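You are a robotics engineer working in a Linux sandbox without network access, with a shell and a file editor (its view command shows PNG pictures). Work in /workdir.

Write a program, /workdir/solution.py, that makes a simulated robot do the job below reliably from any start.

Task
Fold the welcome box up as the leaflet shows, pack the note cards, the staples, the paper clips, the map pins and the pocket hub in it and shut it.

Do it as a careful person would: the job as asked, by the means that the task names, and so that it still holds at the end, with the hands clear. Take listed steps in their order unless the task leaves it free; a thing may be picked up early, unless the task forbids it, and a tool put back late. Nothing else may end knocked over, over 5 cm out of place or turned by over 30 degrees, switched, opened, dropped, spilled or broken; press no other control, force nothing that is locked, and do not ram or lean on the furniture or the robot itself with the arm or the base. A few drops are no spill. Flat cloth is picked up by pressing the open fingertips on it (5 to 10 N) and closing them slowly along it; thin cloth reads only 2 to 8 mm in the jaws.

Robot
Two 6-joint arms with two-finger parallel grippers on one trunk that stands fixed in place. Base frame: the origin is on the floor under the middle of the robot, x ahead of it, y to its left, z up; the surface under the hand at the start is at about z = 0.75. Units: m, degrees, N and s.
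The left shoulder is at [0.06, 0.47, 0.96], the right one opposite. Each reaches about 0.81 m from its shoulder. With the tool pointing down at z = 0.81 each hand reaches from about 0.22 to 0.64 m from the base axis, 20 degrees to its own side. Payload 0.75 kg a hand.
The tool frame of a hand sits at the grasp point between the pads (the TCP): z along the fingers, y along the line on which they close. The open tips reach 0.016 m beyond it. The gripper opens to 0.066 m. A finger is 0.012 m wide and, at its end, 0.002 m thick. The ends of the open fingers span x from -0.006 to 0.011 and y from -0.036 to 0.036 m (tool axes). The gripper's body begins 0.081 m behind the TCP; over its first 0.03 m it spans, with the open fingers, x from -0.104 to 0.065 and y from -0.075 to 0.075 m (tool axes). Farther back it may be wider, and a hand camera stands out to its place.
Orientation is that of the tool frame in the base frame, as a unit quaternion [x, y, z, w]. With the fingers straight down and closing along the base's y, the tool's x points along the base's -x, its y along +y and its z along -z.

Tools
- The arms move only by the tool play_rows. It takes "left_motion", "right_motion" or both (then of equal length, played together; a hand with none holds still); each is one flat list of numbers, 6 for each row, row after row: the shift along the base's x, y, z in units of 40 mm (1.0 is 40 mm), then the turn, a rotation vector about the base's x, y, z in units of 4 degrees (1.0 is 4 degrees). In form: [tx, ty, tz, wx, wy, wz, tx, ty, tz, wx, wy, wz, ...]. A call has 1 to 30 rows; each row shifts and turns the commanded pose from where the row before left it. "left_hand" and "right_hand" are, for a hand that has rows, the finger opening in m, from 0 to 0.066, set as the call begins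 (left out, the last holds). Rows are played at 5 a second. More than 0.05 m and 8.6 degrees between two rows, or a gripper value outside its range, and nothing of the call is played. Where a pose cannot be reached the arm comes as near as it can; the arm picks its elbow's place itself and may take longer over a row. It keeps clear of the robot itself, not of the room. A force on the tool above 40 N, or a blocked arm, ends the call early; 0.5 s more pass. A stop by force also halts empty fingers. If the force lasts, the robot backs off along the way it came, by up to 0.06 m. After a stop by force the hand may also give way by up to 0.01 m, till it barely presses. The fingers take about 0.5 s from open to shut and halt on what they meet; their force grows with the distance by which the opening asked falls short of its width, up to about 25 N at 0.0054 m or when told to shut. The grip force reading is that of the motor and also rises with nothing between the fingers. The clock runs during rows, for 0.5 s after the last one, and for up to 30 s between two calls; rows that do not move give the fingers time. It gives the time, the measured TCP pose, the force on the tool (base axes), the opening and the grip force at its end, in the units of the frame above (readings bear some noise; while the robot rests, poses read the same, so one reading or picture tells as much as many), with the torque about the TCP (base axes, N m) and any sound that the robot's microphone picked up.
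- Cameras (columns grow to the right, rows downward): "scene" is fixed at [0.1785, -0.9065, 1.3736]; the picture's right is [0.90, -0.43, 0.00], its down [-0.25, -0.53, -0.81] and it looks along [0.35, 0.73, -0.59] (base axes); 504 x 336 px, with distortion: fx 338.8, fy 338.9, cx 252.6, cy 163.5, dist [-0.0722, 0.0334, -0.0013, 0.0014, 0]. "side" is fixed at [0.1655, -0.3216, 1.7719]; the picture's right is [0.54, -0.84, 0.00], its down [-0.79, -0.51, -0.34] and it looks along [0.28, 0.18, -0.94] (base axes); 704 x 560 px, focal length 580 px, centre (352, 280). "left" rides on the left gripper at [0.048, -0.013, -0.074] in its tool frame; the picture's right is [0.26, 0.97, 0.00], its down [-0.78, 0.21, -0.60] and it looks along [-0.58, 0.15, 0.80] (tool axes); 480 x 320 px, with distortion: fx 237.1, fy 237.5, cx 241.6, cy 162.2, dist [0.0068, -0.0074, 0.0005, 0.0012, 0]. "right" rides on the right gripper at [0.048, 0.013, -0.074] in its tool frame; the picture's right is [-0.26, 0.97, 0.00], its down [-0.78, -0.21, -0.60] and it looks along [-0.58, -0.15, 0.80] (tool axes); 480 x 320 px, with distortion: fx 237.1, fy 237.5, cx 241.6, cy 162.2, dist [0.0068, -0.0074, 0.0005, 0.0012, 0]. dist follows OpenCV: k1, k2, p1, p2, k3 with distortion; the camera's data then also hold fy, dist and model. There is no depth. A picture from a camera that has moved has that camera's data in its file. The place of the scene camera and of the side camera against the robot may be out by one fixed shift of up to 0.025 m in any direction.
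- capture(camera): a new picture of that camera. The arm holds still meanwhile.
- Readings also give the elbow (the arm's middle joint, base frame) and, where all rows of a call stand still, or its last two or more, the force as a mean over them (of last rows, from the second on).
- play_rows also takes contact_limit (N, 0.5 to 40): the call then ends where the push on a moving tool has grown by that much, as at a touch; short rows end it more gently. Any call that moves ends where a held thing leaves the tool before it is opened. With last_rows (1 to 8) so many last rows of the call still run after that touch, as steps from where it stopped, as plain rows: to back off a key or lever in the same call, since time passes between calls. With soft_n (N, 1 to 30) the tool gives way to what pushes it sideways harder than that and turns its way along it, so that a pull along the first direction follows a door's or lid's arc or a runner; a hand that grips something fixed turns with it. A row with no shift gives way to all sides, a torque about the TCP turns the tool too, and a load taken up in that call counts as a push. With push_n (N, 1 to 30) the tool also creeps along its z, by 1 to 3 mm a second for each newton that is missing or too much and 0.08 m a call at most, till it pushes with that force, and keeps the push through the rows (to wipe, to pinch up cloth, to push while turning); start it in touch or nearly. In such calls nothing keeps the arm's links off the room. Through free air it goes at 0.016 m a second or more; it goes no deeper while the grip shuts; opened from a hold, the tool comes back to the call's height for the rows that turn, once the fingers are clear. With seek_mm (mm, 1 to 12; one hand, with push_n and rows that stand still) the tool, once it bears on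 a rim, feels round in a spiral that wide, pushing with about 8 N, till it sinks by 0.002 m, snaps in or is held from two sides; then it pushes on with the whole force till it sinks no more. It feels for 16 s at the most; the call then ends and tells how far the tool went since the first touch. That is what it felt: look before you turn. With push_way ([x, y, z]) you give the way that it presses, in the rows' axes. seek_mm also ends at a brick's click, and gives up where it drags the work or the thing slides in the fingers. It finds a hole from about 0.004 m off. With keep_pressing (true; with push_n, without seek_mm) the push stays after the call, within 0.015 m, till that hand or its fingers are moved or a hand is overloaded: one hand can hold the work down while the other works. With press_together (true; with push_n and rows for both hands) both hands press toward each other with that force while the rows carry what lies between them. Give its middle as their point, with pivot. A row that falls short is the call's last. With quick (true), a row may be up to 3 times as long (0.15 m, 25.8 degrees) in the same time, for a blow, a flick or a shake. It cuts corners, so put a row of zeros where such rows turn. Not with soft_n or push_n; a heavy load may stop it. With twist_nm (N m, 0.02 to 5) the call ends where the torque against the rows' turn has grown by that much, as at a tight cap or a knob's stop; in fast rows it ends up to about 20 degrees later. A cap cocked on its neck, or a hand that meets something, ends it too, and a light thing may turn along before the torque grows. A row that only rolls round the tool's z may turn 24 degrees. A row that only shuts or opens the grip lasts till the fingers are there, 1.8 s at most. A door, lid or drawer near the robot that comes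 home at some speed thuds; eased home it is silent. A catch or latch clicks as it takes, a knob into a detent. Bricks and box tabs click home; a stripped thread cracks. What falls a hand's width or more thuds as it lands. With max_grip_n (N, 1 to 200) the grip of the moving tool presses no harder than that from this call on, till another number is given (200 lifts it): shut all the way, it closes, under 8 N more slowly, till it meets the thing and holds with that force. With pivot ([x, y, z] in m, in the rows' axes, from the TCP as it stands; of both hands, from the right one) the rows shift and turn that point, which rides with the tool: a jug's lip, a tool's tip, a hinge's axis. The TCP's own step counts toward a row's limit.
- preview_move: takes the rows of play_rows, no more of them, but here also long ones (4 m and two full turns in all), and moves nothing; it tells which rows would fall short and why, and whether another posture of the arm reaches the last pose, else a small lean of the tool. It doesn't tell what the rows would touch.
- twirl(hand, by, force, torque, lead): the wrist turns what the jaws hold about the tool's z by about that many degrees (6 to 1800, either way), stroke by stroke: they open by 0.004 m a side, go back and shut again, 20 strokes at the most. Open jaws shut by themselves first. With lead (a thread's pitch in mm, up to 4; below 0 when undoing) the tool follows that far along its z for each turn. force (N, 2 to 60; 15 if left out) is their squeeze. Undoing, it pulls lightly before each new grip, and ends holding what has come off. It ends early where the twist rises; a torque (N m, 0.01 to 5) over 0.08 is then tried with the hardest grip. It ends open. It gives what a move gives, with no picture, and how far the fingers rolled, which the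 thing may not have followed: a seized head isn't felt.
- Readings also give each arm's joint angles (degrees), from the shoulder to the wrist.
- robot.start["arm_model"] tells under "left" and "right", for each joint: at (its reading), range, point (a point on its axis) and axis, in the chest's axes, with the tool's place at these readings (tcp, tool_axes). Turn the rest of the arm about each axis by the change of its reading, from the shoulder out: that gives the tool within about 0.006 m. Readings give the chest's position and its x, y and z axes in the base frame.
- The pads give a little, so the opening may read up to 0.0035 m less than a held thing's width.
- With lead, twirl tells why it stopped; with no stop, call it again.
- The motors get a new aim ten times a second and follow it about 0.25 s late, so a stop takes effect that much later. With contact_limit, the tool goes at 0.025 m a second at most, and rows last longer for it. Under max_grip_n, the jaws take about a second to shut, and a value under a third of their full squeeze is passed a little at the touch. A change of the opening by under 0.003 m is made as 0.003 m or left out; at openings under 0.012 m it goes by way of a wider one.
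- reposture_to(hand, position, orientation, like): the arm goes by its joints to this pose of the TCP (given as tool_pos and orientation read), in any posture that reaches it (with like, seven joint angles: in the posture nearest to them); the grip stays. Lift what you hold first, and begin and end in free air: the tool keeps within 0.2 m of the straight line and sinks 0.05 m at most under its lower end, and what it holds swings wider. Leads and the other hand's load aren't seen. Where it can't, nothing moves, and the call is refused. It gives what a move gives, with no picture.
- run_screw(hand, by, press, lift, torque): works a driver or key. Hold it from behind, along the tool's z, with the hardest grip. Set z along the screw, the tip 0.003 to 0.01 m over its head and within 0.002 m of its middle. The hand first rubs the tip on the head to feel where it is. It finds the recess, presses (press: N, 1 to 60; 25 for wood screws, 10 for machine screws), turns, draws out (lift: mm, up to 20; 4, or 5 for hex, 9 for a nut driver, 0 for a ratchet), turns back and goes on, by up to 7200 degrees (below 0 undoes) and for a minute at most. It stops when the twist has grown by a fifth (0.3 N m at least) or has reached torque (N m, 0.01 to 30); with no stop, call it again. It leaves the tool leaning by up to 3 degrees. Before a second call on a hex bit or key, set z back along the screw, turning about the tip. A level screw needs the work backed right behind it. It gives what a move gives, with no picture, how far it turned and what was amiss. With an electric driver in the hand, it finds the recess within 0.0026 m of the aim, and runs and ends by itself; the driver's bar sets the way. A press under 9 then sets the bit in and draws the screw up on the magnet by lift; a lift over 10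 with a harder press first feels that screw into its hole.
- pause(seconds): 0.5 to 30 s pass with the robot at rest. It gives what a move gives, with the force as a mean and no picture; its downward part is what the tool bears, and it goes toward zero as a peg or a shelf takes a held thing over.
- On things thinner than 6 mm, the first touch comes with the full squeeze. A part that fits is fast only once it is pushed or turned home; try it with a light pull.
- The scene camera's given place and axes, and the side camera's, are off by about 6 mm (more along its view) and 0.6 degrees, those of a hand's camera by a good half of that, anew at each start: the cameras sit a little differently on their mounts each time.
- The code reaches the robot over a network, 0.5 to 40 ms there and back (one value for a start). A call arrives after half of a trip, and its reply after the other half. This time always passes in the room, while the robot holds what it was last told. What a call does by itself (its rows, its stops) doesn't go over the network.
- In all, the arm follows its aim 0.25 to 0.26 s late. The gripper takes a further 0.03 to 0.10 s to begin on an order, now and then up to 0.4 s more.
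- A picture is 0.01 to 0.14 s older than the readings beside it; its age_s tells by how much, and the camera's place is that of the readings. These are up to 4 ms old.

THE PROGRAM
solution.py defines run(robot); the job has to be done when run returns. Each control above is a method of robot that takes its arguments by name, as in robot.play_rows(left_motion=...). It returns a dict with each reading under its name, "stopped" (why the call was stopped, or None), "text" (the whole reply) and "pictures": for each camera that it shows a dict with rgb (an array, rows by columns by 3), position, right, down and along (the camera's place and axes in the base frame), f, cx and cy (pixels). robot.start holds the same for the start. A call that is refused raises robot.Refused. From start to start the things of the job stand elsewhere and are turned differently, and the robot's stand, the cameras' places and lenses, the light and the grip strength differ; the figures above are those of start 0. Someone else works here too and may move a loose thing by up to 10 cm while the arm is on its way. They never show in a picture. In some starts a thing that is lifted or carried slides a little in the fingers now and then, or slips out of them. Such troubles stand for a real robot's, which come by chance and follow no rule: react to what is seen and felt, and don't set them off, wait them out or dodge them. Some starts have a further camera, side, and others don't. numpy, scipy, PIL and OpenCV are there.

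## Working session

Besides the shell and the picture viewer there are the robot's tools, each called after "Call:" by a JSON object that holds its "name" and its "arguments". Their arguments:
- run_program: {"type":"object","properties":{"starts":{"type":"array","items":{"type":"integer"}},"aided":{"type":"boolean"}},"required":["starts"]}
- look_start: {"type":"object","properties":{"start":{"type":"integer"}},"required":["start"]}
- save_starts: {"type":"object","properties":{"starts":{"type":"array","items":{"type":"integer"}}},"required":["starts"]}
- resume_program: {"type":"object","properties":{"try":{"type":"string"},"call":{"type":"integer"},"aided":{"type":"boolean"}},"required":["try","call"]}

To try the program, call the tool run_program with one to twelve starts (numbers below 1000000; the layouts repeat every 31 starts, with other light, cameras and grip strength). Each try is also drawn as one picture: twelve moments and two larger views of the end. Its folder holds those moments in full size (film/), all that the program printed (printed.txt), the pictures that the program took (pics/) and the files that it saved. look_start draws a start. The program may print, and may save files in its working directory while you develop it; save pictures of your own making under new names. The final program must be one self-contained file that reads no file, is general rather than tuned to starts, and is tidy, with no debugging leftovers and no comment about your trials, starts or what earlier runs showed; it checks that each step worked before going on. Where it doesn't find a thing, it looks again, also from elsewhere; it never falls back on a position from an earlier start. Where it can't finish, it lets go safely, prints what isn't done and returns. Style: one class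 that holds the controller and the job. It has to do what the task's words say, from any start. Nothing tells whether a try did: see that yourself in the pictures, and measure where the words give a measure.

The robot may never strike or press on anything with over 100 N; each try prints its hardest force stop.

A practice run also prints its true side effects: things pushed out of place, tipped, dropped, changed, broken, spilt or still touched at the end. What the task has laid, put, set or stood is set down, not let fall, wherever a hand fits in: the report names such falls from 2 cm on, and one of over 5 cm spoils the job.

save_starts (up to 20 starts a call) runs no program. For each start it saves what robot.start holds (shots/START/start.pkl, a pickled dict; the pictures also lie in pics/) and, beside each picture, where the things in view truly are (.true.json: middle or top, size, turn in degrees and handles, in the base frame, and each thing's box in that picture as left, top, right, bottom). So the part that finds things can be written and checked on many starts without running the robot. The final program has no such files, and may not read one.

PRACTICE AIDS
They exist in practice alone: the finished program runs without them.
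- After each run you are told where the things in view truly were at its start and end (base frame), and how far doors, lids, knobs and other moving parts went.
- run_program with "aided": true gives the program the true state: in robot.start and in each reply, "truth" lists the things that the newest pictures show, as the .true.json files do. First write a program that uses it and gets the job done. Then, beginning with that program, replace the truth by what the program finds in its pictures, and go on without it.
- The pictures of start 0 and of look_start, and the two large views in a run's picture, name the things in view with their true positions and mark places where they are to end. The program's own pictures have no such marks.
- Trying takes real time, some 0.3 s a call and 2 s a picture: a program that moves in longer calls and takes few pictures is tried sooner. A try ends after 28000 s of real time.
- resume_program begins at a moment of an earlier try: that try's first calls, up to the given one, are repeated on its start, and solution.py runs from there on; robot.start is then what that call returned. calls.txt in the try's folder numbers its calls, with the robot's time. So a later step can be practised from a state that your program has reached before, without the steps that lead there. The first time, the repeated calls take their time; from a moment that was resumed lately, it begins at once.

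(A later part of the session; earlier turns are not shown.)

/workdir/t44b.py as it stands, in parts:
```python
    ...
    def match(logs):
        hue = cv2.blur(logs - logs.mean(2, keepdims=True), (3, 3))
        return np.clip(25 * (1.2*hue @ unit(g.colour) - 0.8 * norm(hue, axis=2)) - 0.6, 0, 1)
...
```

```bash
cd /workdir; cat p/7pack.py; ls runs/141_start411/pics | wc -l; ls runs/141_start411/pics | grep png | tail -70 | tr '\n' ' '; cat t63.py
```

```text
    # ------------------------------------------------------------------ the goods

    def in_box(self, T):
        return outside(apply(inverse(self.place), T[:3, 3]), (-0.1, -0.075, -1), (0.1, 0.08, 1)) < 0

    def resting(self, T):
        """The level pose under this one, on the box's floor, the tray or the table."""
        on_tray = outside(apply(inverse(self.tray), T[:3, 3])[:2], -TRAY[:2], TRAY[:2]) < 0
        return pose((*T[:2, 3], TABLE + (BOARD if self.in_box(T) else 0.004 * on_tray)), rot_z(heading(T)))

    def spot(self, view, name, near, reach):
        """Where one of the goods shows in a picture, or None."""
        found = find_good(view, GOODS[name].colour, self.size[name], self.resting(near), reach)
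        self.score = found.score
        if found.score > (0.42 if reach < 0.01 or self.in_box(found.pose) else 0.53 if GOODS[name].colour else 0.61):
            self.goods[name] = self.resting(found.pose)
            return self.goods[name]

    def glance(self, name, near, distance, reach):
        """Looks at a place for one of the goods, and notes the others whose places aren't known yet."""
        view = self.peer(nearer_hand(self.tray), near[:3, 3], distance, near[:3, 3])
        for other in GOODS.keys() - self.goods.keys() - {name}:
            self.spot(view, other, near, reach)
        return self.spot(view, name, near, reach)

    def seek(self, name):
        """Looks where one of the goods was, on the tray, in the box and between, till a view aimed at it shows it."""
        ends = [self.tray @ pose((0, y, 0)) for y in (0.08, -0.08)]
        for distance, reach in ((0.28, 0.13), (0.38, 0.22)):
            for near in (self.goods.get(name, self.tray), *ends, self.place, blend(self.tray, self.place, 0.5)):
                with suppress(Trouble):
                    found = self.glance(name, near, distance, reach)
                    if found is not None and norm(found[:2, 3] - near[:2, 3]) > 0.04:
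                        found = self.glance(name, found, 0.28, 0.13)
                    if found is not None:
                        return
        self.size[name] = self.size[name][[0, 2, 1]]  # the next search takes it to have tipped over
        raise Trouble(f"the {name} can't be found")

    @staticmethod
    def grips(T, turns, most):
        """The grips on one of the goods at a pose, in its own frame, that a hand reaches with ease."""
        grips = []
        for hand, turn, tilt, lean in product(SHOULDER, turns, (0, 10, -10, 18, -18, 30, -30, 42, -42), (0, 10, -10)):
            grip = tip_at(pose(R=rot_z(rad(turn))), (-0.00022 * tilt, 0, 0.004 + 0.00008 * abs(tilt) + 0.0002 * abs(lean)),
                          rot_x(rad(lean)) @ rot_y(rad(tilt)) @ DOWN, (0.0025, 0, TIP))
            if abs(tilt) <= most and (strain := -ease(joints_for(hand, T @ grip))) < 15:
                grips.append(Rec(hand=hand, grip=grip, cost=0.6 * strain + 0.03 * abs(tilt) + 0.4 * abs(lean)))
        return grips

    def packing_grips(self, name, T):
        """The grips with which one of the goods also fits into its place in the box."""
        return self.grips(T, (0, 180), 18 if GOODS[name].berth[1] < 0 else 42)

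    def berths(self, name):
        return [self.place @ pose((*GOODS[name].berth, BOARD), rot_z(turn)) for turn in rad([90, -90])]

    def carry_way(self, name, grips, goals):
        """To take one of the goods by one of these grips to one of these goals, given with their costs."""
        least = min((grip.cost for grip in grips), default=0)
        ways = [Rec(hand=grip.hand, grip=grip.grip, goal=goal, cost=grip.cost - least + cost) for grip, (cost, goal) in product(grips, goals)]
        return self.best(ways, lambda way, s, z: pose((0, 0, z)) @ blend(self.goods[name], way.goal, s) @ way.grip,
                         [(0, 0.035), (0.25, 0.064), (0.6, 0.064), (1, 0.064), (1, 0.026), (1, 0 if self.in_box(goals[0][1]) else 0.026)], 0.022, touch=TABLE + 0.03)

    def stand_off(self, way, T):
        """The pose behind a grip from which the hand's camera sees most of the thing at this pose."""
        for aside, back in ((0.016, 0.07), (0, 0.07), (0, 0.055), (-0.01, 0.045)):
            q = joints_for(way.hand, T @ way.grip @ pose((aside, 0, -back)))
            if joint_room(q) > 2 and self.room(way.hand, [q], WIDE) > -0.004:
                return forward(way.hand, q)
        return way.poses[0]

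    def finger_room(self, name, grip, width):
        """How far each open finger may stand from one of the goods without coming down on the others."""
        tips = apply(grip, [[(x, side * width / 2, TIP) for x in (-0.006, 0.011)] for side in (1, -1)])
        gaps = [outside(apply(inverse(T), tips) * (1, 1, 0), -self.size[other] / 2, self.size[other] / 2).min(1)
                for other, T in self.goods.items() if other != name]
        return np.clip(np.min([*gaps, (1, 1)], 0) / 2 - 0.002, 0.0035, 0.009)

    def carry(self, name, way):
        """Looks at one of the goods once more from close by, takes it and sets it down."""
        hand, width = way.hand, np.abs(way.grip[:2, 1]) @ self.size[name][:2]
        was = self.goods.pop(name)
        self.travel(hand, self.stand_off(way, was), opening=WIDE, max_grip_n=200)
        now = self.spot(self.snap(hand), name, was, 0.007)
        if now is None or norm(now[:3, 3] - was[:3, 3]) > 0.015 or norm(now - was) > 0.3:
            raise Trouble(f"the {name} moved")
        room = self.finger_room(name, now @ way.grip, width)
        for aside in (0, 0.8 * room[0], -0.8 * room[1]):  # where a finger comes down on the thing, it tries beside that
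            grip = now @ way.grip @ pose((0, aside + (room[0] - room[1]) / 2, 0))
            self.move(hand, pose((0, 0, 0.024)) @ grip, opening=width + room.sum())
            self.true_up(hand)
            self.move(hand, grip, speed=0.04)
            if self.tool(hand)[2, 3] < grip[2, 3] + 0.008:
                break
            self.move(hand, pose((0, 0, 0.024)) @ grip)
        else:
            raise Trouble(f"a finger came down on the {name}")
        self.set_down.discard(name)
        self.stay(hand, 3, opening=0, max_grip_n=9)
        self.await_jaws(hand)
        self.note(hand, "gripped")
        for path in (way.poses[:1], way.poses[1:5], [pose((0, 0, -0.001)) @ way.goal @ way.grip]):
            if abs(self.opening(hand) - width) > 0.006:
                raise Trouble(f"the {name} slipped")
            try:
                self.move(hand, *path, speed=0.1 if len(path) > 1 else 0.04)
            except Trouble:  # what is still held goes back to where it lay
                self.travel(hand, now @ way.grip, way.poses[1][2, 3])
                raise
            self.note(hand, "carried")
            if len(path) > 1:
                self.true_up(hand)
        self.stay(hand, 2, opening=width + 0.005)
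        self.goods[name] = way.goal
        self.set_down.add(name)
        self.move(hand, way.poses[3], speed=0.06)

    def is_packed(self, name):
        """Tells whether one of the goods was set down in the box, clear of where the lid's wings and flap go."""
        corners = np.array(list(product((-0.5, 0.5), (-0.5, 0.5), [0]))) * self.size[name]
        corners = apply(inverse(self.place) @ self.goods[name], corners)
        return name in self.set_down and outside(corners, (-0.089, -0.067, -1), (0.089, 0.08, 1)).max() < 0

    def draw(self, name, slide):
        """Slides one of the goods with the fingertips pressed on its top."""
        top = apply(inverse(self.place) @ self.goods[name], self.size[name] * (0, 0, 1))
        way = self.best(self.holds_at([top]), lambda hold, s: pose(s * slide) @ self.over(hold, 0.004), [[0], [1]], 0.02)
        if not way:
            raise Trouble(f"the {name} can't be reached")
        self.p("draw", name, way.hand, round(way.score), round(1000 * norm(slide)))
        self.hold_down(way, 5)
        self.move(way.hand, pose(slide) @ way.down, speed=0.02, force=2 * unit(slide) - (0, 0, 5))
        self.let_go(way.hand)

    def bring_nearer(self, name):
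        """Sets one of the goods down on a free spot of the tray from where a hand gets it into the box more easily."""
        spots, costs = [], []
        for x, y, turn in product((-0.035, 0.035), np.linspace(-0.1, 0.1, 7), rad(range(0, 360, 30))):
            T = self.resting(self.tray @ pose((x, y, 0), rot_z(turn)))
            free = all(norm(T[:3, 3] - there[:3, 3]) > 0.065 for other, there in self.goods.items() if other != name)
            if grips := free and self.packing_grips(name, T):
                onward = [grip.cost - 0.6 * ease(joints_for(grip.hand, berth @ grip.grip)) for grip, berth in product(grips, self.berths(name))]
                spots.append(T)
                costs.append(min(onward + [18]) + 40 * norm(T[:2, 3] - (0.3, 0)) + 12 * abs((T[:3, 3] - SHOULDER[nearer_hand(T)]) @ T[:3, 1]))
        grips = self.grips(self.goods[name], range(0, 360, 90 if self.size[name][0] < 0.06 else 180), 42)
        if way := spots and self.carry_way(name, grips, [(cost - min(costs), T) for cost, T in zip(costs, spots)]):
            self.carry(name, way)
        elif min(norm(self.goods[name][:3, 3] - shoulder) for shoulder in SHOULDER.values()) > 0.65:  # too far for a grip
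            self.draw(name, 0.035 * unit((self.tray - self.goods[name])[:3, 3] * (1, 1, 0)))
            self.seek(name)
        else:
            raise Trouble(f"no grip on the {name} leads into the box")

    def packing_way(self, name):
        """To carry one of the goods to its place, with the box slid to where that is easy."""
        grips = self.packing_grips(name, self.goods[name])
        if not grips:
            raise Trouble(f"the {name} can't be gripped")
        return self.arrange(lambda: self.carry_way(name, grips, [(0, berth) for berth in self.berths(name)]))

    def pack(self, name):
        """Puts one of the goods in its place in the box."""
        self.seek(name)
        if self.is_packed(name):
            return
        try:
            way = self.packing_way(name)
        except Trouble:
            self.bring_nearer(name)
            way = self.packing_way(name)
        self.p("carry", way.hand, round(way.score), deg(way.grip[:2, 2]).round())
        self.carry(name, way)
        if self.spot(self.look(way.hand), name, way.goal, 0.02) is None or not self.is_packed(name):
            raise Trouble(f"the {name} didn't come to lie in the box")

    def clear_slot(self):
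        """With the box where it is to be shut, slides back those of the goods that lie where the flap has to go in."""
        self.arrange(self.shut_way)
        for name in (name for name, good in GOODS.items() if good.berth[1] < 0):
            berth, hand = self.berths(name)[0], nearer_hand(self.place)
            around = apply(berth, list(product((-0.05, 0, 0.04), (-0.025, 0.025), [0.02])))
            found = self.spot(self.peer(hand, berth[:3, 3], 0.28, self.place[:3, 3], wanted=around), name, berth, 0.02)
            ahead = 0 if found is None else (berth - found)[:3, 3] @ berth[:3, 0]
            self.p("slot", name, round(1000 * ahead, 1))
            if ahead > 0.006:
                self.draw(name, ahead * berth[:3, 0])
                self.look(hand)
226
400_right.png 402_right.png 412_right.png 423_right.png 445_right.png 470_right.png 472_right.png 484_right.png 493_right.png 518_left.png 528_right.png 573_right.png 582_right.png 591_right.png 615_right.png 617_left.png 645_right.png 667_right.png 676_right.png 702_right.png 704_left.png 730_right.png 732_left.png 754_right.png 778_right.png 780_left.png 782_left.png 808_right.png 819_right.png 828_right.png 847_right.png 849_left.png 867_right.png 869_left.png 871_left.png 873_left.png 875_left.png 877_left.png 879_left.png 882_right.png 894_right.png 896_right.png 898_left.png 901_left.png 912_left.png 914_left.png 916_left.png 918_left.png 931_right.png 942_right.png 944_left.png 954_right.png 957_right.png 959_right.png 961_left.png 963_left.png 966_right.png 968_left.png 971_left.png 974_right.png 976_left.png 978_left.png 981_right.png 983_left.png 985_left.png 989_right.png 991_right.png 993_left.png 995_left.png 999_left.png import glob,cv2,numpy as np,re,os,sys
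key=lambda p:int(re.match(r'\d+',os.path.basename(p)).group()); ims=[]
for d in sorted(glob.glob(f'runs/{sys.argv[1]}_*')):
    im=cv2.resize(cv2.imread(sorted(glob.glob(d+'/pics/*.png'),key=key)[-1]),(360,240),interpolation=cv2.INTER_AREA); cv2.putText(im,d[-3:],(5,20),0,.6,(0,255,255),2); ims.append(im)
cv2.imwrite('v/a.png',np.vstack([np.hstack(ims[i:i+4]) for i in range(0,len(ims),4)]))
```

View /workdir/runs/141_start411/film.png

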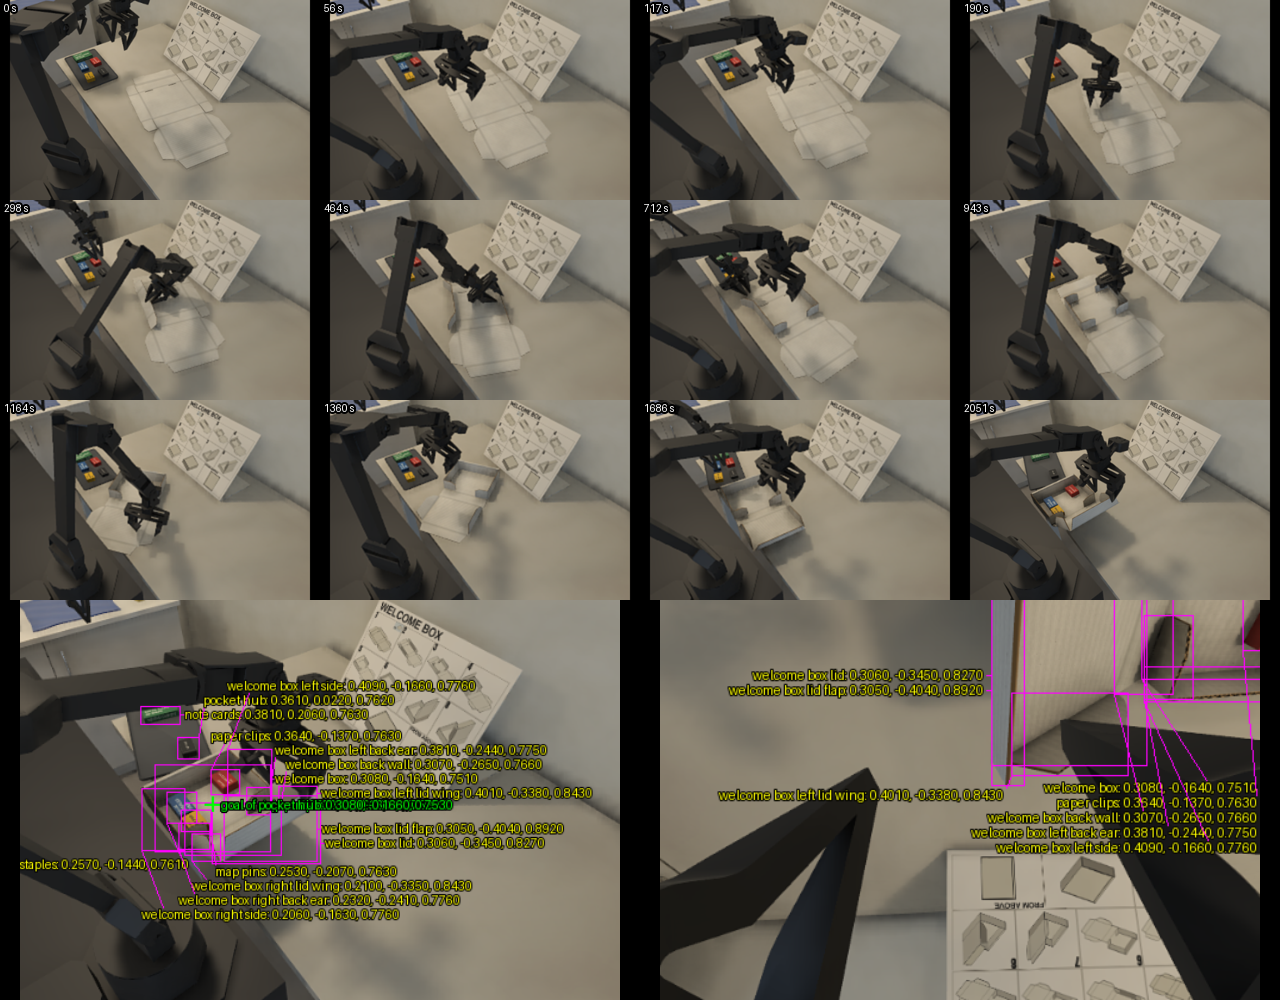

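```bash
cd /workdir; cat > t72.py <<'E'
import glob,cv2,numpy as np,re,os,sys
key=lambda p:int(re.match(r'\d+',os.path.basename(p)).group())
fs=sorted(glob.glob('runs/141_start411/pics/*.png'),key=key)[-42:]
ims=[]
for f in fs:
    im=cv2.resize(cv2.imread(f),(270,180),interpolation=cv2.INTER_AREA); cv2.putText(im,os.path.basename(f)[:-4],(5,15),0,.5,(0,255,255),1); ims.append(im)
cv2.imwrite('v/a.png',np.vstack([np.hstack(ims[i:i+6]) for i in range(0,len(ims),6)]))
E
python3 t72.py; tail -95 runs/141_start411/calls.txt | cut -c1-110; sed -n '/^def find_good/,/^class/p' p/1see.py | head -90; grep -n "GOODS = " -A8 p/1geom.py
```

```text
849 1818.2 s play_rows
850 1821.6 s play_rows
851 1821.6 s capture
852 1826.2 s play_rows
853 1826.2 s capture
854 1829.7 s play_rows
855 1829.7 s capture
856 1863.8 s play_rows
857 1863.8 s capture
858 1865.0 s play_rows
859 1866.3 s play_rows
860 1868.8 s play_rows
861 1869.5 s play_rows
862 1871.1 s play_rows
863 1873.6 s play_rows
864 1874.9 s play_rows
865 1876.0 s play_rows
866 1877.8 s play_rows
867 1881.7 s play_rows
868 1887.7 s play_rows
869 1887.7 s capture
870 1888.9 s play_rows
871 1890.0 s play_rows
872 1892.3 s play_rows
873 1893.0 s play_rows
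874 1894.6 s play_rows
875 1898.3 s play_rows
876 1899.7 s play_rows
877 1901.0 s play_rows
878 1902.7 s play_rows
879 1905.1 s play_rows
880 1905.1 s capture
881 1909.5 s play_rows
882 1909.5 s capture
883 1914.7 s play_rows
884 1921.0 s play_rows
885 1922.0 s play_rows
886 1923.5 s play_rows
887 1924.4 s play_rows
888 1926.5 s play_rows
889 1927.9 s play_rows
890 1929.0 s play_rows
891 1931.8 s play_rows
892 1931.8 s capture
893 1937.2 s play_rows
894 1939.6 s play_rows
895 1939.6 s capture
896 1947.4 s play_rows
897 1947.4 s capture
898 1954.3 s play_rows
899 1954.3 s capture
900 1957.0 s play_rows
901 1957.0 s capture
902 1961.0 s play_rows
903 1962.0 s play_rows
904 1962.0 s capture
905 1966.5 s play_rows
906 1966.5 s capture
907 1969.2 s play_rows
908 1969.2 s capture
909 1973.2 s play_rows
910 1974.2 s play_rows
911 1974.2 s capture
912 1978.9 s play_rows
913 1978.9 s capture
914 1981.5 s play_rows
915 1981.5 s capture
916 1985.6 s play_rows
917 1986.6 s play_rows
918 1986.6 s capture
919 1993.6 s play_rows
920 1993.6 s capture
921 1996.3 s play_rows
922 1996.3 s capture
923 2001.2 s play_rows
924 2004.5 s play_rows
925 2006.9 s play_rows
926 2006.9 s capture
927 2014.8 s play_rows
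928 2014.8 s capture
929 2021.7 s play_rows
930 2021.7 s capture
931 2024.4 s play_rows
932 2024.4 s capture
933 2031.7 s play_rows
934 2032.6 s play_rows
935 2033.6 s play_rows
936 2033.6 s capture
937 2034.8 s play_rows
938 2036.0 s play_rows
939 2037.2 s play_rows
940 2038.3 s play_rows
941 2044.8 s play_rows
942 2046.6 s play_rows
943 2050.5 s play_rows
def find_good(view, colour, size, near, reach):
    """Looks for a block's edges and colour within reach of a level pose; gives a score up to 1 and the block's pose."""
    logs, match = looks_like(view, colour)

    def best_shift(frame, reach, cell):
        def flat(image, z):
            onto = view.K @ (inverse(view.pose) @ frame)[:3] @ [[0, cell, -n * cell], [cell, 0, -n * cell], [0, 0, z], [0, 0, 1]]
            return cv2.warpPerspective(image, onto, (2 * n + 1,) * 2, flags=cv2.INTER_LINEAR | cv2.WARP_INVERSE_MAP, borderValue=[np.nan] * 3)

        def edges(image, axis):
            order, piece = 1 - 2 * axis, round(0.008 / cell) * 2 + 1
            slope = norm(cv2.blur(np.nan_to_num(np.gradient(image, axis=axis)), (piece, 1)[::order]), axis=2)
            return cv2.blur(slope / (slope + 0.1), (max(1, 2 * halves[1 - axis] - piece), 1)[::order])

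        n, halves, score = int((reach + size[0] / 2) / cell), [round(side / 2 / cell) for side in size[:2]], 0
        top, foot, eye = flat(logs, size[2]), flat(logs, 0), apply(inverse(frame), view.pose[:3, 3])
        for axis, half in enumerate(halves):
            upper, lower = edges(top, axis), edges(foot, axis)
            for side in (1, -1):
                shows = np.expand_dims(np.clip((side * (eye[axis] - np.arange(-n, n + 1) * cell) - half * cell) / 0.04, 0, 0.5), 1 - axis)
                score = score + np.roll(upper + shows * (lower - upper), -side * half, axis) / 4
        if colour is None:  # it hardly shows on the tray but for a light line of print
            line = cv2.blur(np.nan_to_num(top.mean(2)), (round(0.004 / cell) + 1, round(0.006 / cell) * 2 + 1))
            line = np.maximum(0, line - np.max([np.roll(line, round(aside / cell), 1) for aside in (-0.011, -0.006, 0.006, 0.011)], 0))
            score = 0.9 * score + 0.4 * np.min([np.roll(line / (line + 0.1), round(along / cell), 0) for along in (-0.01, 0, 0.01)], 0)
        fill = cv2.blur(np.nan_to_num(flat(match, size[2])), (2 * halves[1] - 3, 2 * halves[0] - 3))
        score *= np.minimum(1, fill / 0.62)
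        score -= 0.03 * np.add.outer(*[(np.arange(-n, n + 1) * cell / reach) ** 2] * 2)
        return Rec(score=score.max(), pose=frame @ pose((*(np.array(np.unravel_index(score.argmax(), score.shape)) - n) * cell, 0)))

    for turns, cell in ((range(-90, 90, 4), 0.002), (range(-4, 5), 0.001)):
        found = max((best_shift(near @ pose(R=rot_z(turn)), reach, cell) for turn in rad(turns)), key=lambda found: found.score)
        near, reach = found.pose, 0.008
    return found


LINE, RIM, STEP, GROOVE = range(4)
WEIGHT = np.array([1, 1, 0.45, 0.6])
PANELS = blank_panels()
EDGES = blank_edges()
DOWN = axes((0, 0, -1), (0, 1, 0))
SIGHT = pose((0.048, 0, -0.074), rot_y(rad(-18)))  # the middle of what a hand's camera sees past the fingers
CORNERS = np.array([(0.0078, y, TIP) for y in (-0.0333, 0.0333)])
50:GOODS = {"map pins": Rec(size=(0.048, 0.036, 0.02), colour=(0.42, 0.32, -0.85), berth=(0.054, 0.0405)),
51-         "staples": Rec(size=(0.064, 0.036, 0.017), colour=(-0.71, 0, 0.71), berth=(0.054, -0.0265)),
52-         "paper clips": Rec(size=(0.054, 0.038, 0.02), colour=(0.82, -0.41, -0.41), berth=(-0.055, -0.028)),
53-         "note cards": Rec(size=(0.088, 0.054, 0.018), colour=(-0.82, 0.82, 0), berth=(0, 0.008)),
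54-         "pocket hub": Rec(size=(0.056, 0.034, 0.017), colour=None, berth=(-0.054, 0.035))}
55-
56-# Rolling the front wall shut: the outer fingertip out from and above its crease, tilt, opening, push inward and down.
57-LOCKING = [(0.1, 0.025, 50, 0.042, 0, 0), (0.066, 0.025, 50, 0.042, 1, 0), (0.047, 0.029, 50, 0.05, 2, 0),
58-           (0.02, 0.029, 50, 0.05, 5, 2), (0.01, 0.027, 50, 0.046, 6, 6), (0.004, 0.023, 50, 0.042, 4, 8),
```

View /workdir/v/a.png

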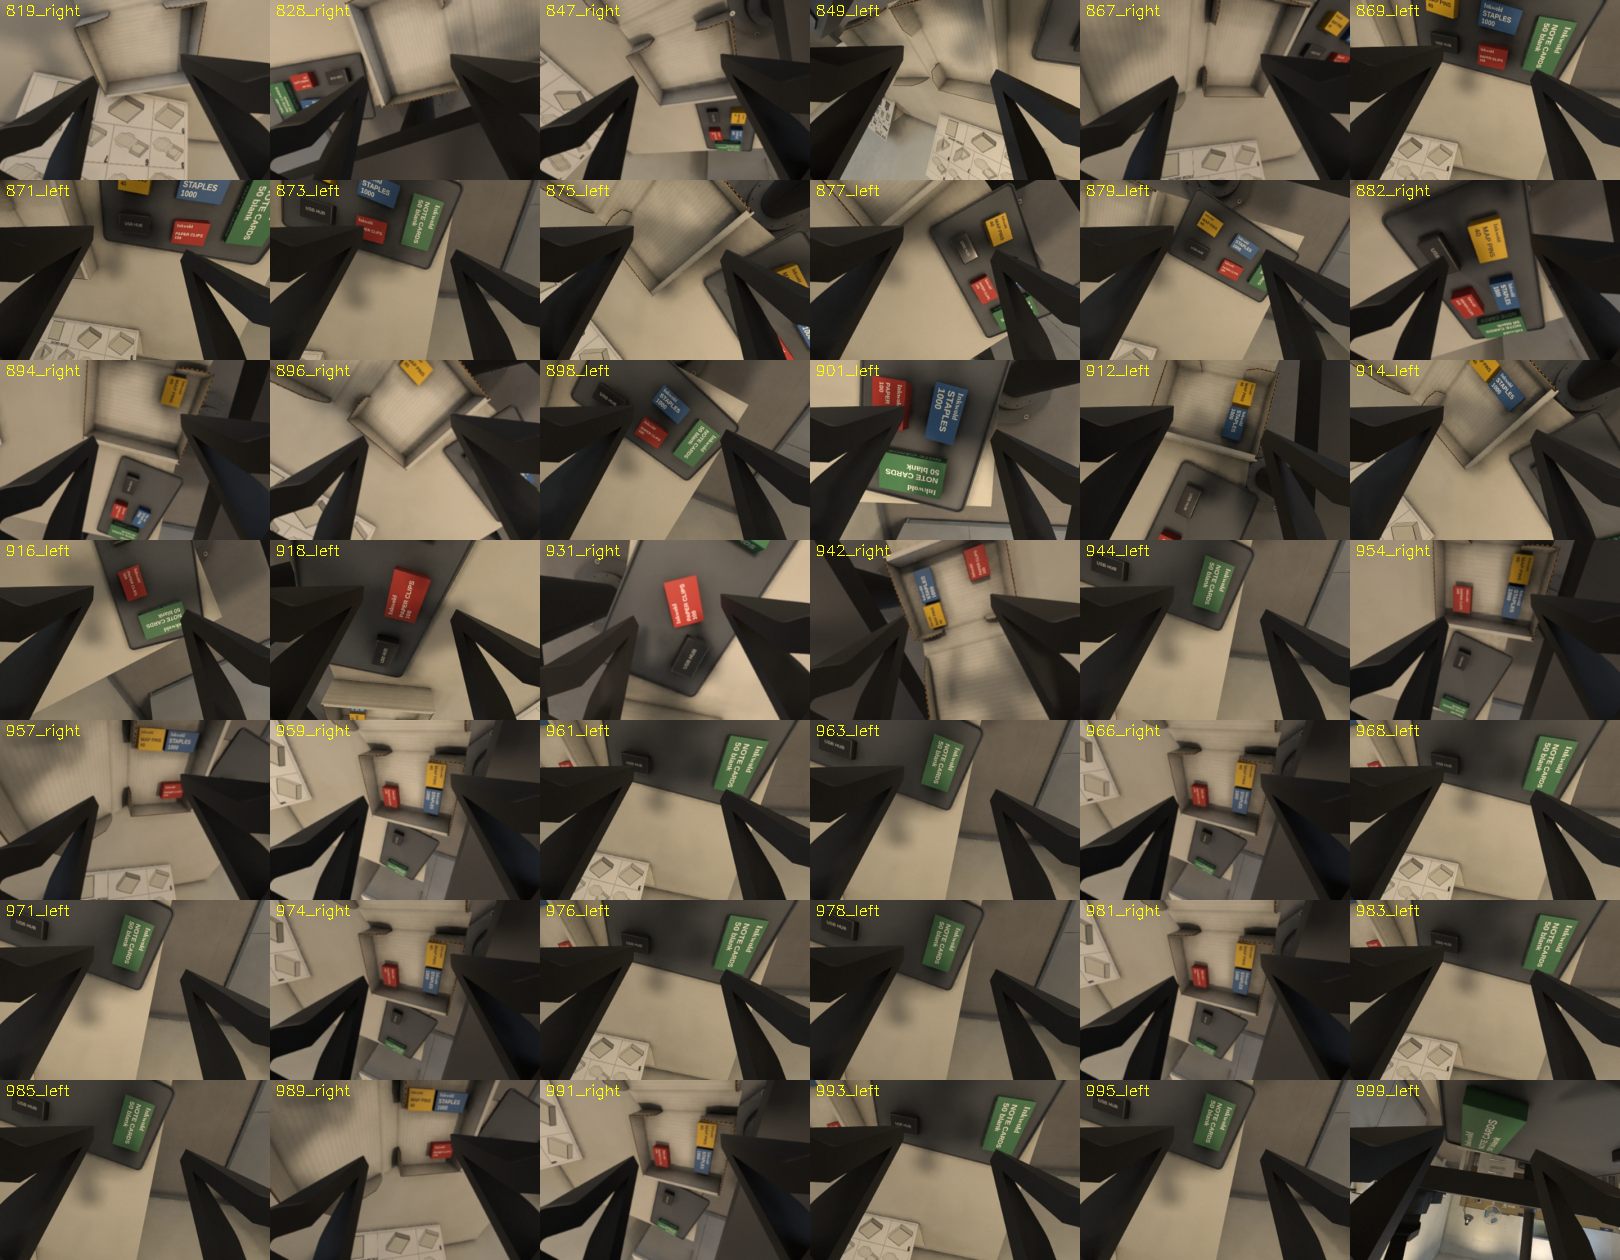

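```bash
cd /workdir; cat m7.py; echo -----; cat mock.py | head -80; echo -----; sed -n '/def best/,/def fold_way/p' p/4job.py | head -190
```

```text
from m1 import *
import os
D=float(os.environ.get('D',0.015))
def one(n):
    m=load(n,'BAC'); t=time.time()
    h=nearer_hand(m.tray); d=D*unit((m.tray[:3,3]-SHOULDER[h])*(1,1,0))
    m.tray=pose(d)@m.tray
    for k in GOODS: m.tr[k]['centre']=np.array(m.tr[k]['centre'])+d
    try:
        for k in GOODS:
            for i in range(3):
                try: m.pack(k); break
                except Trouble as e:
                    m.out.append('T('+str(e)[-14:]+')')
                    if i==2: raise
    except Trouble as e: m.out.append('FAIL '+str(e)+' '+'/'.join(f'{f.name}:{f.lineno}' for f in traceback.extract_tb(e.__traceback__)[1:]))
    return ' '.join(m.out)+f' cpu{time.time()-t:.0f}'
if __name__=='__main__':
    from multiprocessing import Pool
    cv2.setNumThreads(1)
    for r in Pool(2).imap(one,[int(a) for a in sys.argv[1:]] or range(31)): print(r,flush=True)
-----
from lib import *
import traceback
EDGE={}
class Mock(BoxPacker):
    def __init__(s,n):
        st=pickle.load(open(f'shots/{n}/start.pkl','rb')); super().__init__(Rec(start=st,Refused=KeyError)); s.out=[]; s.rows=0; s.tr=things(n)
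        s.place=truebox(s.tr); V=[]
        try: s.tray,s.near_limit,s.far_limit=pickle.load(open(f'v/map{n}.pkl','rb'))
        except OSError:
            for c in ('scene','side'):
                v=view_of(st['pictures'][c]); v.pose=s.place@inverse(search_box(v,[s.place],s.angle,0.06,0.004)[0])@v.pose; V.append(v)
            s.map_table(V)
            c=np.array([s.tr[k]['centre'] for k in ('note cards','map pins','pocket hub') if k in s.tr])
            if norm(s.tray[:2,3]-(c[0]+c[1:].mean(0))[:2]/2)>0.05:
                d=c[1:].mean(0)-c[0]; s.tray=pose((*(c[0]+c[1:].mean(0))[:2]/2,TABLE),rot_z(np.arctan2(d[1],d[0])+np.pi/2)); print('tray fixed',n)
            pickle.dump((s.tray,s.near_limit,s.far_limit),open(f'v/map{n}.pkl','wb'))
        for h in SHOULDER: s.robot.capture=lambda camera:st; BoxPacker.snap(s,h)
        s.robot=Rec(start=st,Refused=KeyError)
        for h in SHOULDER: s.park(h)
    def p(s,*a): pass
    def note(s,*a): pass
    def mark(s,*a): pass
    def play(s,hand,path,opening=None,force=None,**o):
        a=s.arm[hand]; a.q=path[-1]; s.rows+=len(path)+2.5
        if opening is not None: a.opening=opening
        if force is not None: a.force=np.array(force,float)
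    def reposture(s,h,q): s.arm[h].q=q; s.out.append('REPOST')
    def joints(s,h): return s.arm[h].q
    def tool(s,h): return s.aim(h)
    def opening(s,h): return s.arm[h].opening
    def true_up(s,h): pass
    def catch_up(s,h): pass
    def press(s,h,n): s.stay(h,4,force=(0,0,-n))
    def wait(s,t): s.rows+=5*t
    def snap(s,h): return Rec(q=s.arm[h].q,pose=s.aim(h)@SIGHT)
    def track(s,v,e,names,reach,earlier=None):
        s.clicks=2
        if earlier and len(sys.argv)==2: c=apply(inverse(s.crease(names[0])),v.pose[:3,3]); print(names[0],round(e[names[0]]),round(deg(np.arctan2(c[2],c[0]-.045))),round(c[1]*100),round(bearing(s,e,names[0],v.pose[:3,3])[2],2),end=" | ")
        return Rec(sure=True,vague=False,place=s.place,angles=e,hits=1,share=1)
    def shift_box(s,g): s.out.append(f'>({g[0,3]*100:.0f},{g[1,3]*100:.0f},{deg(heading(g))%360:.0f})'); super().shift_box(g)
    def arrange(s,*a):
        w=super().arrange(*a); t=f'{w.hand[0]}{-w.score:.0f}'
        if t!=s.out[-1]: s.out.append(t)
        return w
def dry(n):
    m=Mock(n); t=time.time(); m.out.append(f'{n}:({m.place[0,3]*100:.0f},{m.place[1,3]*100:.0f},{deg(heading(m.place))%360:.0f})')
    try: job(m)
    except Trouble as e: m.out.append('FAIL '+str(e)[:40]+' in '+'/'.join(f.name for f in traceback.extract_tb(e.__traceback__)[2:5]))
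    return ' '.join(m.out)+f' T{m.rows/5:.0f} cpu{time.time()-t:.0f}'
def main(j):
    global job; job=j
    from multiprocessing import Pool
    cv2.setNumThreads(1)
    for r in Pool(2).imap(dry,[int(a) for a in sys.argv[1:]] or range(31)): print(r,flush=True)
def why(s,hand,poses,opening,others=(),touch=np.inf):
    path=joint_path(hand,in_rows(poses[0],poses,0.2,40))
    if path is None: return print('nopath',[None if joints_for(hand,T) is None else deg(joints_for(hand,T)).round().astype(int).tolist() for T in (poses[0],poses[len(poses)//2],poses[-1])])
    f,b=(np.vstack(p) for p in zip(*[arm_points(hand,q,opening) for q in path])); w=np.vstack([f,b]); l=np.vstack([f[f[:,2]>touch],b]); x,y,z=w.T
    g=dict(stand=np.maximum(x-.198,z-.865).min(),far=(np.interp(y,*s.far_limit)-x+.7*(z-TABLE)).min(),tray=(outside(apply(inverse(s.tray),w),-TRAY-(0,0,1),TRAY+(0,0,.018))-.004).min(),table=l[:,2].min()-TABLE-.002,edge=np.maximum(s.table_room(f)-.005,3*(f[:,2]-TABLE-.006)).min())
    for n,F in panel_frames(s.place,s.angle).items(): g[n]=outside(apply(inverse(F),l),*PANELS[n].extent).min()-.005
    if len(others): g['other']=cKDTree(others).query(w)[0].min()-.04
    q=deg(path); print({k:round(v*1000) for k,v in g.items() if v<.008},'jr',round(min(map(joint_room,path))),'q5',q[:,4].min().round(),'q3',q[:,2].min().round(),'swing',np.abs(np.diff(q,axis=0)).sum().round()); return path
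def resumed(run,call):
    m=Mock(int(run.split('start')[1])%31); st=pickle.load(open(f'runs/{run}/states.pkl','rb'))[call]
    V={h:a.view for h,a in m.arm.items()}; m.__dict__.update({k:v for k,v in st.items() if k not in('n',)}); m.out=['']
    for h,a in m.arm.items(): a.view=V[h]
    return m
def _spot(s,view,name,near,reach):
    t=s.tr[name]; return s.goods.setdefault(name,near if reach==0.007 else s.resting(pose(t['centre'],rot_z(rad(t['yaw'])))))
def _carry(s,name,way):
    s.opening=lambda h:np.abs(way.grip[:2,1])@s.size[name][:2]; s.out.append(name[-4:]+'%d/%d'%tuple(abs(deg(way.grip[:2,2])).round())); BoxPacker.carry(s,name,way); del s.opening
Mock.spot=_spot; Mock.carry=_carry
def _draw(s,name,slide):
    s.out.append('DRAW'); T=s.goods[name]; BoxPacker.draw(s,name,slide); s.goods[name]=pose(slide)@T
Mock.draw=_draw
def _slot(s):
    s.spot=lambda v,name,near,reach: s.goods.__setitem__(name,near@pose((-0.012,0,0))) or s.goods[name]
    BoxPacker.clear_slot(s); del s.spot
Mock.clear_slot=_slot
def _hd(s,hold,n):
-----
```

```bash
cd /workdir; cat p/dev.py p/x.py; grep -n "    def " p/2arm.py p/3see.py p/4job.py
```

```text
import sys, pickle, copy, time, traceback
np.set_printoptions(precision=4,suppress=True,linewidth=200)
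KNOWN=('taken','stopped','text','t','truth','pictures','chest position','chest axes','arm_model')
def short(k): return ''.join(w[0] for w in k.split())
class Dev(BoxPacker):
    def __init__(s,robot,state=None):
        super().__init__(robot); s.log=[]; s.calls=[]; s.truth={}; s.n=0; s.out=[]; s.states={}; s.last={}; s.gauge=np.eye(4)
        if state:
            s.__dict__.update(pickle.load(open(f'/workdir/runs/{state[0]}/states.pkl','rb'))[state[1]])
            if state[0]<'076': s.fresh=set(s.truth); s.gauge=s.place@inverse(s.truebox())
        s.verbose=False; s.rescue=False; s.take(robot.start)
        if state:
            for h in SHOULDER: s.snap(h)
    def p(s,*a):
        if a[0] in('TROUBLE','NOT DONE'): a=(s.n,a[0],str(a[1]).split(':')[0],'/'.join(f.name for f in traceback.extract_tb(a[1].__traceback__)[1:] if f.name[0]!='<'))
        s.out.append(' '.join(str(x) for x in a)); open('live.txt','a').write(s.out[-1]+'\n')
    def mark(s,name=None):
        views={h:getattr(a,'view',None) for h,a in s.arm.items()}
        for a in s.arm.values(): a.view=None
        s.states[s.n]=copy.deepcopy({k:v for k,v in s.__dict__.items() if k not in('robot','reading','log','out','states','light','calls') and not callable(v)})
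        for h,a in s.arm.items(): a.view=views[h]
        if name: s.p('MARK',name,s.n,'t',s.reading['t'])
    def call(s,control,**a):
        s.n+=1; r=s.take(super().call(control,**a))
        st=[f for f in traceback.extract_stack() if f.name not in('<module>','call','play','move','stay','wait','persist','<lambda>','work','job','run')]
        s.calls.append(dict(n=s.n,control=control,where=[(f.name,f.lineno) for f in st[-3:]],stop=r.get('stopped'),t=s.reading['t'],**{h:dict(F=s.reading[h+'_ft_force'],M=s.reading[h+'_moment'],op=s.opening(h),g=s.reading[h+'_grasp_force'],q=s.joints(h),aim=A.q,ff=A.force,lag=A.lag,cmd=A.command,read=s.read_joints(h)) for h,A in s.arm.items()}))
        if control=='capture':
            c=a['camera']; s.log.append(dict(cam=c,tag=str(s.n),pic=r['pictures'][c],r={k:v for k,v in s.reading.items() if k not in('pictures','truth','text')},truth=dict(s.truth),fresh=s.fresh))
        return r
    def take(s,r):
        s.fresh=set()
        for t in r.get('truth') or []:
            k=t['name'].replace('welcome box ',''); s.truth[k]=t; s.fresh.add(k)
        if r.get('stopped'): s.p(s.n,'gave' if 'left the tool' in r['stopped'] else 'STOP '+r['stopped'][11:].split('(the read')[0].replace('the force on the tool passed its limit at',''))
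        for k in r:
            if k not in KNOWN and not k.startswith(('left_','right_','stopped in')) and 'allow a turn' not in k and k!='stops so far': s.p(s.n,'NOTE',k[:60],':',str(r[k])[:90])
        return r
    def cap(s,c): s.call('capture',camera=c)
    def truebox(s):
        tr=s.truth; a=[(0,0)];b=[tr['welcome box']['centre'][:2]]
        for k,p in PANELS.items():
            if p.parent=='floor' and k in s.fresh: a.append(p.crease[:2,3]);b.append(tr[k]['pivot'][:2])
        a=np.array(a)@[1,1j];b=np.array(b)@[1,1j]
        yaw=np.angle(((b-b.mean())*np.conj(a-a.mean())).sum()+0.01*np.exp(1j*rad(tr['welcome box']['yaw']))); c=b.mean()-a.mean()*np.exp(1j*yaw)
        return s.gauge@pose([c.real,c.imag,0.75],rot_z(yaw))
    def perr(s,A,B=None):
        B=s.truebox() if B is None else B
        return ' '.join(f'{v:.1f}' for v in (*(A[:2,3]-B[:2,3])*1000,deg(wrap(2*(heading(A)-heading(B))))/2))
    def shown(s,k,t):
        new=abs(s.last.get(k,0)-t['now'])>1.2
        if new: s.last[k]=t['now']
        return new
    def tr(s):
        if 'welcome box' not in s.fresh: return ''
        b=s.truth['welcome box']
        return ' '.join(map(str,['@',*b['centre'][:2],round(b['yaw'])%360,f"tilt{b['tilt']}" if b['tilt'] else '',*[short(k)+'='+str(round(t['now'])) for k,t in s.truth.items() if 'now' in t and k in s.fresh and s.shown(k,t)]]))
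    def note(s,h,tag=''):
        if not s.verbose: return
        if isinstance(s.verbose,str): s.cap(OTHER[h] if s.verbose=='other' else s.verbose)
        B=s.place[:3,:3]; s.mark()
        s.p(f'{s.n:3d}',tag,'e',*(B.T@(s.tool(h)[:3,3]-s.aim(h)[:3,3])*1000).round().astype(int),'F',*(B.T@s.reading[h+'_ft_force']).round().astype(int),'op',round(s.opening(h)*1000,1),round(s.reading[h+'_grasp_force']),s.tr())
    def track(s,view,expected,names,reach,earlier=None):
        s.log[-1]['track']=dict(pose=view.pose,mask=np.packbits(np.isnan(view.shade)),names=names,reach=reach,place=s.place,angle=dict(expected),second=bool(earlier))
        f=super().track(view,expected,names,reach,earlier)
        if "welcome box" in s.fresh and expected!=s.angle and abs(expected["front wall"]-s.truth["front wall"]["now"])>20: s.p(s.n,"alt",round(f.hits),round(f.share,2)); return f
        if 'welcome box' in s.fresh:
            bad={k:round(f.angles[k]-s.truth[k]['now']) for k in PANELS if k in s.fresh and abs(f.angles[k]-s.truth[k]['now'])>2.5 and ('ear' not in k or k in names or s.angle[k])}
            s.p(s.n,'look' if earlier or not names or not face_on(view,f.angles,names[0]) else 'face',view.hand[0],('' if f.sure else 'UNSURE')+'vague'*bool(f.vague),f'{f.hits:.0f} {f.share:.2f} err',s.perr(f.place),*[f'{short(k)}{v:+d}' for k,v in bad.items()],s.tr())
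            if s.rescue and f.sure and (any(abs(v)>8 for v in bad.values()) or norm(f.place[:2,3]-s.truebox()[:2,3])>0.008):
                s.p('RESCUE'); f.place=s.truebox(); f.angles.update({k:s.truth[k]['now'] for k in bad}); s.angle.update({k:s.truth[k]['now'] for k in bad})
        else: s.p(s.n,'look',view.hand[0],f.sure,f'{f.hits:.0f} {f.share:.2f}',*[f'{short(k)}={f.angles[k]:.0f}' for k in names])
        return f
    def spot(s,view,name,near,reach):
        f=super().spot(view,name,near,reach); s.log[-1].setdefault('spots',[]).append((name,near,reach,view.pose))
        if s.now in(name,'slot'): s.p(s.n,'spot',short(name),f'{s.score:.2f}',name in s.fresh and f is not None and s.perr(f,s.item(name)),s.inbox(name))
        return f
    def item(s,k): return s.gauge@pose(s.truth[k]['centre'],rot_z(rad(s.truth[k]['yaw'])))
    def inbox(s,k):
        T=inverse(s.truebox())@s.item(k)
        return f"in {(T[:3,3]*1000).round()} {deg(heading(T))%180:.0f} t{s.truth[k]['tilt']}" if k in s.fresh and norm(T[:2,3])<.13 else ''
    def pack(s,name):
        s.now=name; s.mark(); super().pack(name)
    def clear_slot(s):
        s.now='slot'; s.mark()
        if getattr(s,'spoil',0):
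            s.spoil=0; s.arrange(s.shut_way); k='staples' if s.n%3 else 'paper clips'; b=s.berths(k)[0]; h=nearer_hand(s.place)
            s.spot(s.peer(h,b[:3,3],0.28,s.place[:3,3]),k,b,0.02); s.draw(k,-0.012*b[:3,0]); s.look(h)
        super().clear_slot(); s.p('after',s.inbox('staples'),s.inbox('paper clips'))
    def seat_lid(s):
        s.mark(); n=s.n; super().seat_lid(); s.p('seat calls',s.n-n)
    def look(s,*a,**k):
        v=super().look(*a,**k); s.mark(); return v
    def shift_box(s,goal):
        s.p('shift to',goal[:2,3].round(3),round(deg(heading(goal)))%360); super().shift_box(goal)
    def survey(s):
        super().survey(); cv2.imwrite('light.png',np.uint8(np.clip(np.nan_to_num(s.light[2]),0,1.2)*200)[::-1,::-1])
        for h,a in s.arm.items(): s.p(h,deg(a.offset).round(1),(a.eye[:3,3]*1000).round(1))
        if s.truth:
            s.fresh=set(s.truth); t=s.truth.get('goods tray')
            s.p('box err',s.perr(s.place),s.tr(),'tray err',t and s.perr(s.tray,pose(t['centre'],rot_z(rad(t['yaw'])))),'edge',s.near_limit[1][[0,-1]].round(3))
            s.gauge=s.place@inverse(s.truebox())
        s.mark('surveyed')
def run(robot):
    t0=time.time(); d=Dev(robot,STATE)
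    try: job(d)
    except Exception: d.p('EXC',repr(sys.exc_info()[1]),*[f'{f.name}:{f.lineno}' for f in traceback.extract_tb(sys.exc_info()[2])[1:]])
    d.p('real',round(time.time()-t0),'cpu',round(time.process_time()),'sim',d.reading['t'],'calls',d.n)
    pickle.dump(d.log,open('log.pkl','wb')); pickle.dump(d.calls,open('calls.pkl','wb')); pickle.dump(d.states,open('states.pkl','wb')); open('out.txt','w').write('\n'.join(d.out)+'\n')
STATE=None
def job(d): d.work(); d.cap('scene'); d.last={}; d.p('END',d.tr(),'clicks',d.clicks)
p/2arm.py:6:    def __init__(self, robot):
p/2arm.py:25:    def call(self, control, **arguments):
p/2arm.py:36:    def read_pose(self, hand):
p/2arm.py:40:    def read_joints(self, hand):
p/2arm.py:43:    def joints(self, hand):
p/2arm.py:49:    def command_for(self, hand, q):
p/2arm.py:52:    def tool(self, hand):
p/2arm.py:55:    def aim(self, hand):
p/2arm.py:58:    def opening(self, hand):
p/2arm.py:61:    def reposture(self, hand, q):
p/2arm.py:73:    def settle(self):
p/2arm.py:78:    def holding(self, hand):
p/2arm.py:84:    def true_up(self, hand):
p/2arm.py:90:    def sync(self, hand):
p/2arm.py:93:    def play(self, hand, path, opening=None, force=None, **options):
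p/2arm.py:132:    def move(self, hand, *poses, speed=0.1, spin=30, **options):
p/2arm.py:139:    def stay(self, hand, rows=1, **options):
p/2arm.py:142:    def await_jaws(self, hand):
p/2arm.py:149:    def wait(self, seconds):
p/2arm.py:152:    def room(self, hand, path, opening, touch=0, angles=()):
p/2arm.py:165:    def apart(self, hand, path, opening):
p/2arm.py:171:    def cloud(hand, path, opening):
p/2arm.py:174:    def furniture_room(self, points, under=0):
p/2arm.py:184:    def table_room(self, points):
p/2arm.py:188:    def route(self, hand, goal, height, opening):
p/2arm.py:190:        def raised(T):
p/2arm.py:211:    def travel(self, hand, goal, height=0.84, detour=True, **options):
p/2arm.py:233:    def park(self, hand):
p/2arm.py:238:    def make_room(self, hand, path, gap=0.05):
p/2arm.py:248:    def rated(self, ways, pose_of, steps, opening, touch, angles, spread):
p/2arm.py:269:    def best(self, ways, pose_of, steps, opening, holds=(), moves=(), touch=np.inf):
p/2arm.py:285:    def press(self, hand, newtons):
p/2arm.py:292:    def catch_up(self, hand):
p/3see.py:4:    def snap(self, camera):
p/3see.py:19:    def true_camera(self, view):
p/3see.py:23:    def viewpoints(self, hand, target, distances, swings=(0,)):
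p/3see.py:33:    def peer(self, hand, target, distance, above, tried=(), wanted=()):
p/3see.py:35:        def cost(q):
p/3see.py:46:    def survey(self):
p/3see.py:64:    def find_blank(self, camera):
p/3see.py:75:    def circle_blank(self, hand):
p/3see.py:89:    def place_view(self, view):
p/3see.py:102:    def calibrate(self, views):
p/3see.py:104:        def misses(x):
p/3see.py:113:        def all_misses(x):
p/3see.py:135:    def map_table(self, views):
p/3see.py:151:        def rise(line):
p/3see.py:171:    def track(self, view, expected, names, reach, earlier=None):
p/3see.py:181:                def clarity(angle):
p/3see.py:198:    def sight(self, hand, target, above, names, states, earlier=None):
p/3see.py:213:    def look(self, hand, *names, states=({},)):
p/4job.py:4:    def crease(self, name, along=0.0, turned=False):
p/4job.py:9:    def arrange(self, plan):
p/4job.py:25:    def box_room(self, place, rim):
p/4job.py:30:    def free_to(self, place, rim):
p/4job.py:35:    def search_places(self, rim, plan, slack, stride, direct=True):
p/4job.py:62:    def handles(self):
p/4job.py:66:    def shift_way(self, goal):
p/4job.py:80:    def shift_box(self, goal):
p/4job.py:100:    def holds_at(self, points):
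p/4job.py:106:    def over(hold, height):
p/4job.py:109:    def hold_down(self, hold, newtons):
p/4job.py:114:    def let_go(self, hand, height=0.08):
p/4job.py:126:    def stance(self, way, pin, opening, tilt, z=0.0):
p/4job.py:137:    def pinch_way(self, name):
p/4job.py:150:    def fold(self, name, least, goal):
p/4job.py:165:    def stroke(self, way, angle, length, goal):
p/4job.py:176:        def stance(opening, tilt, z=0.0):
p/4job.py:179:        def on_table(opening, tilt, gap=-0.003, z=0.0):
p/4job.py:182:        def roll():
p/4job.py:228:    def turned(way, angle, lift=0.0):
p/4job.py:232:    def ear_way(self, name, goal):
p/4job.py:242:    def fold_ear(self, name, low, high):
p/4job.py:273:    def fold_pair(self, panel, least, goal):
p/4job.py:277:    def turn_ears(self):
```

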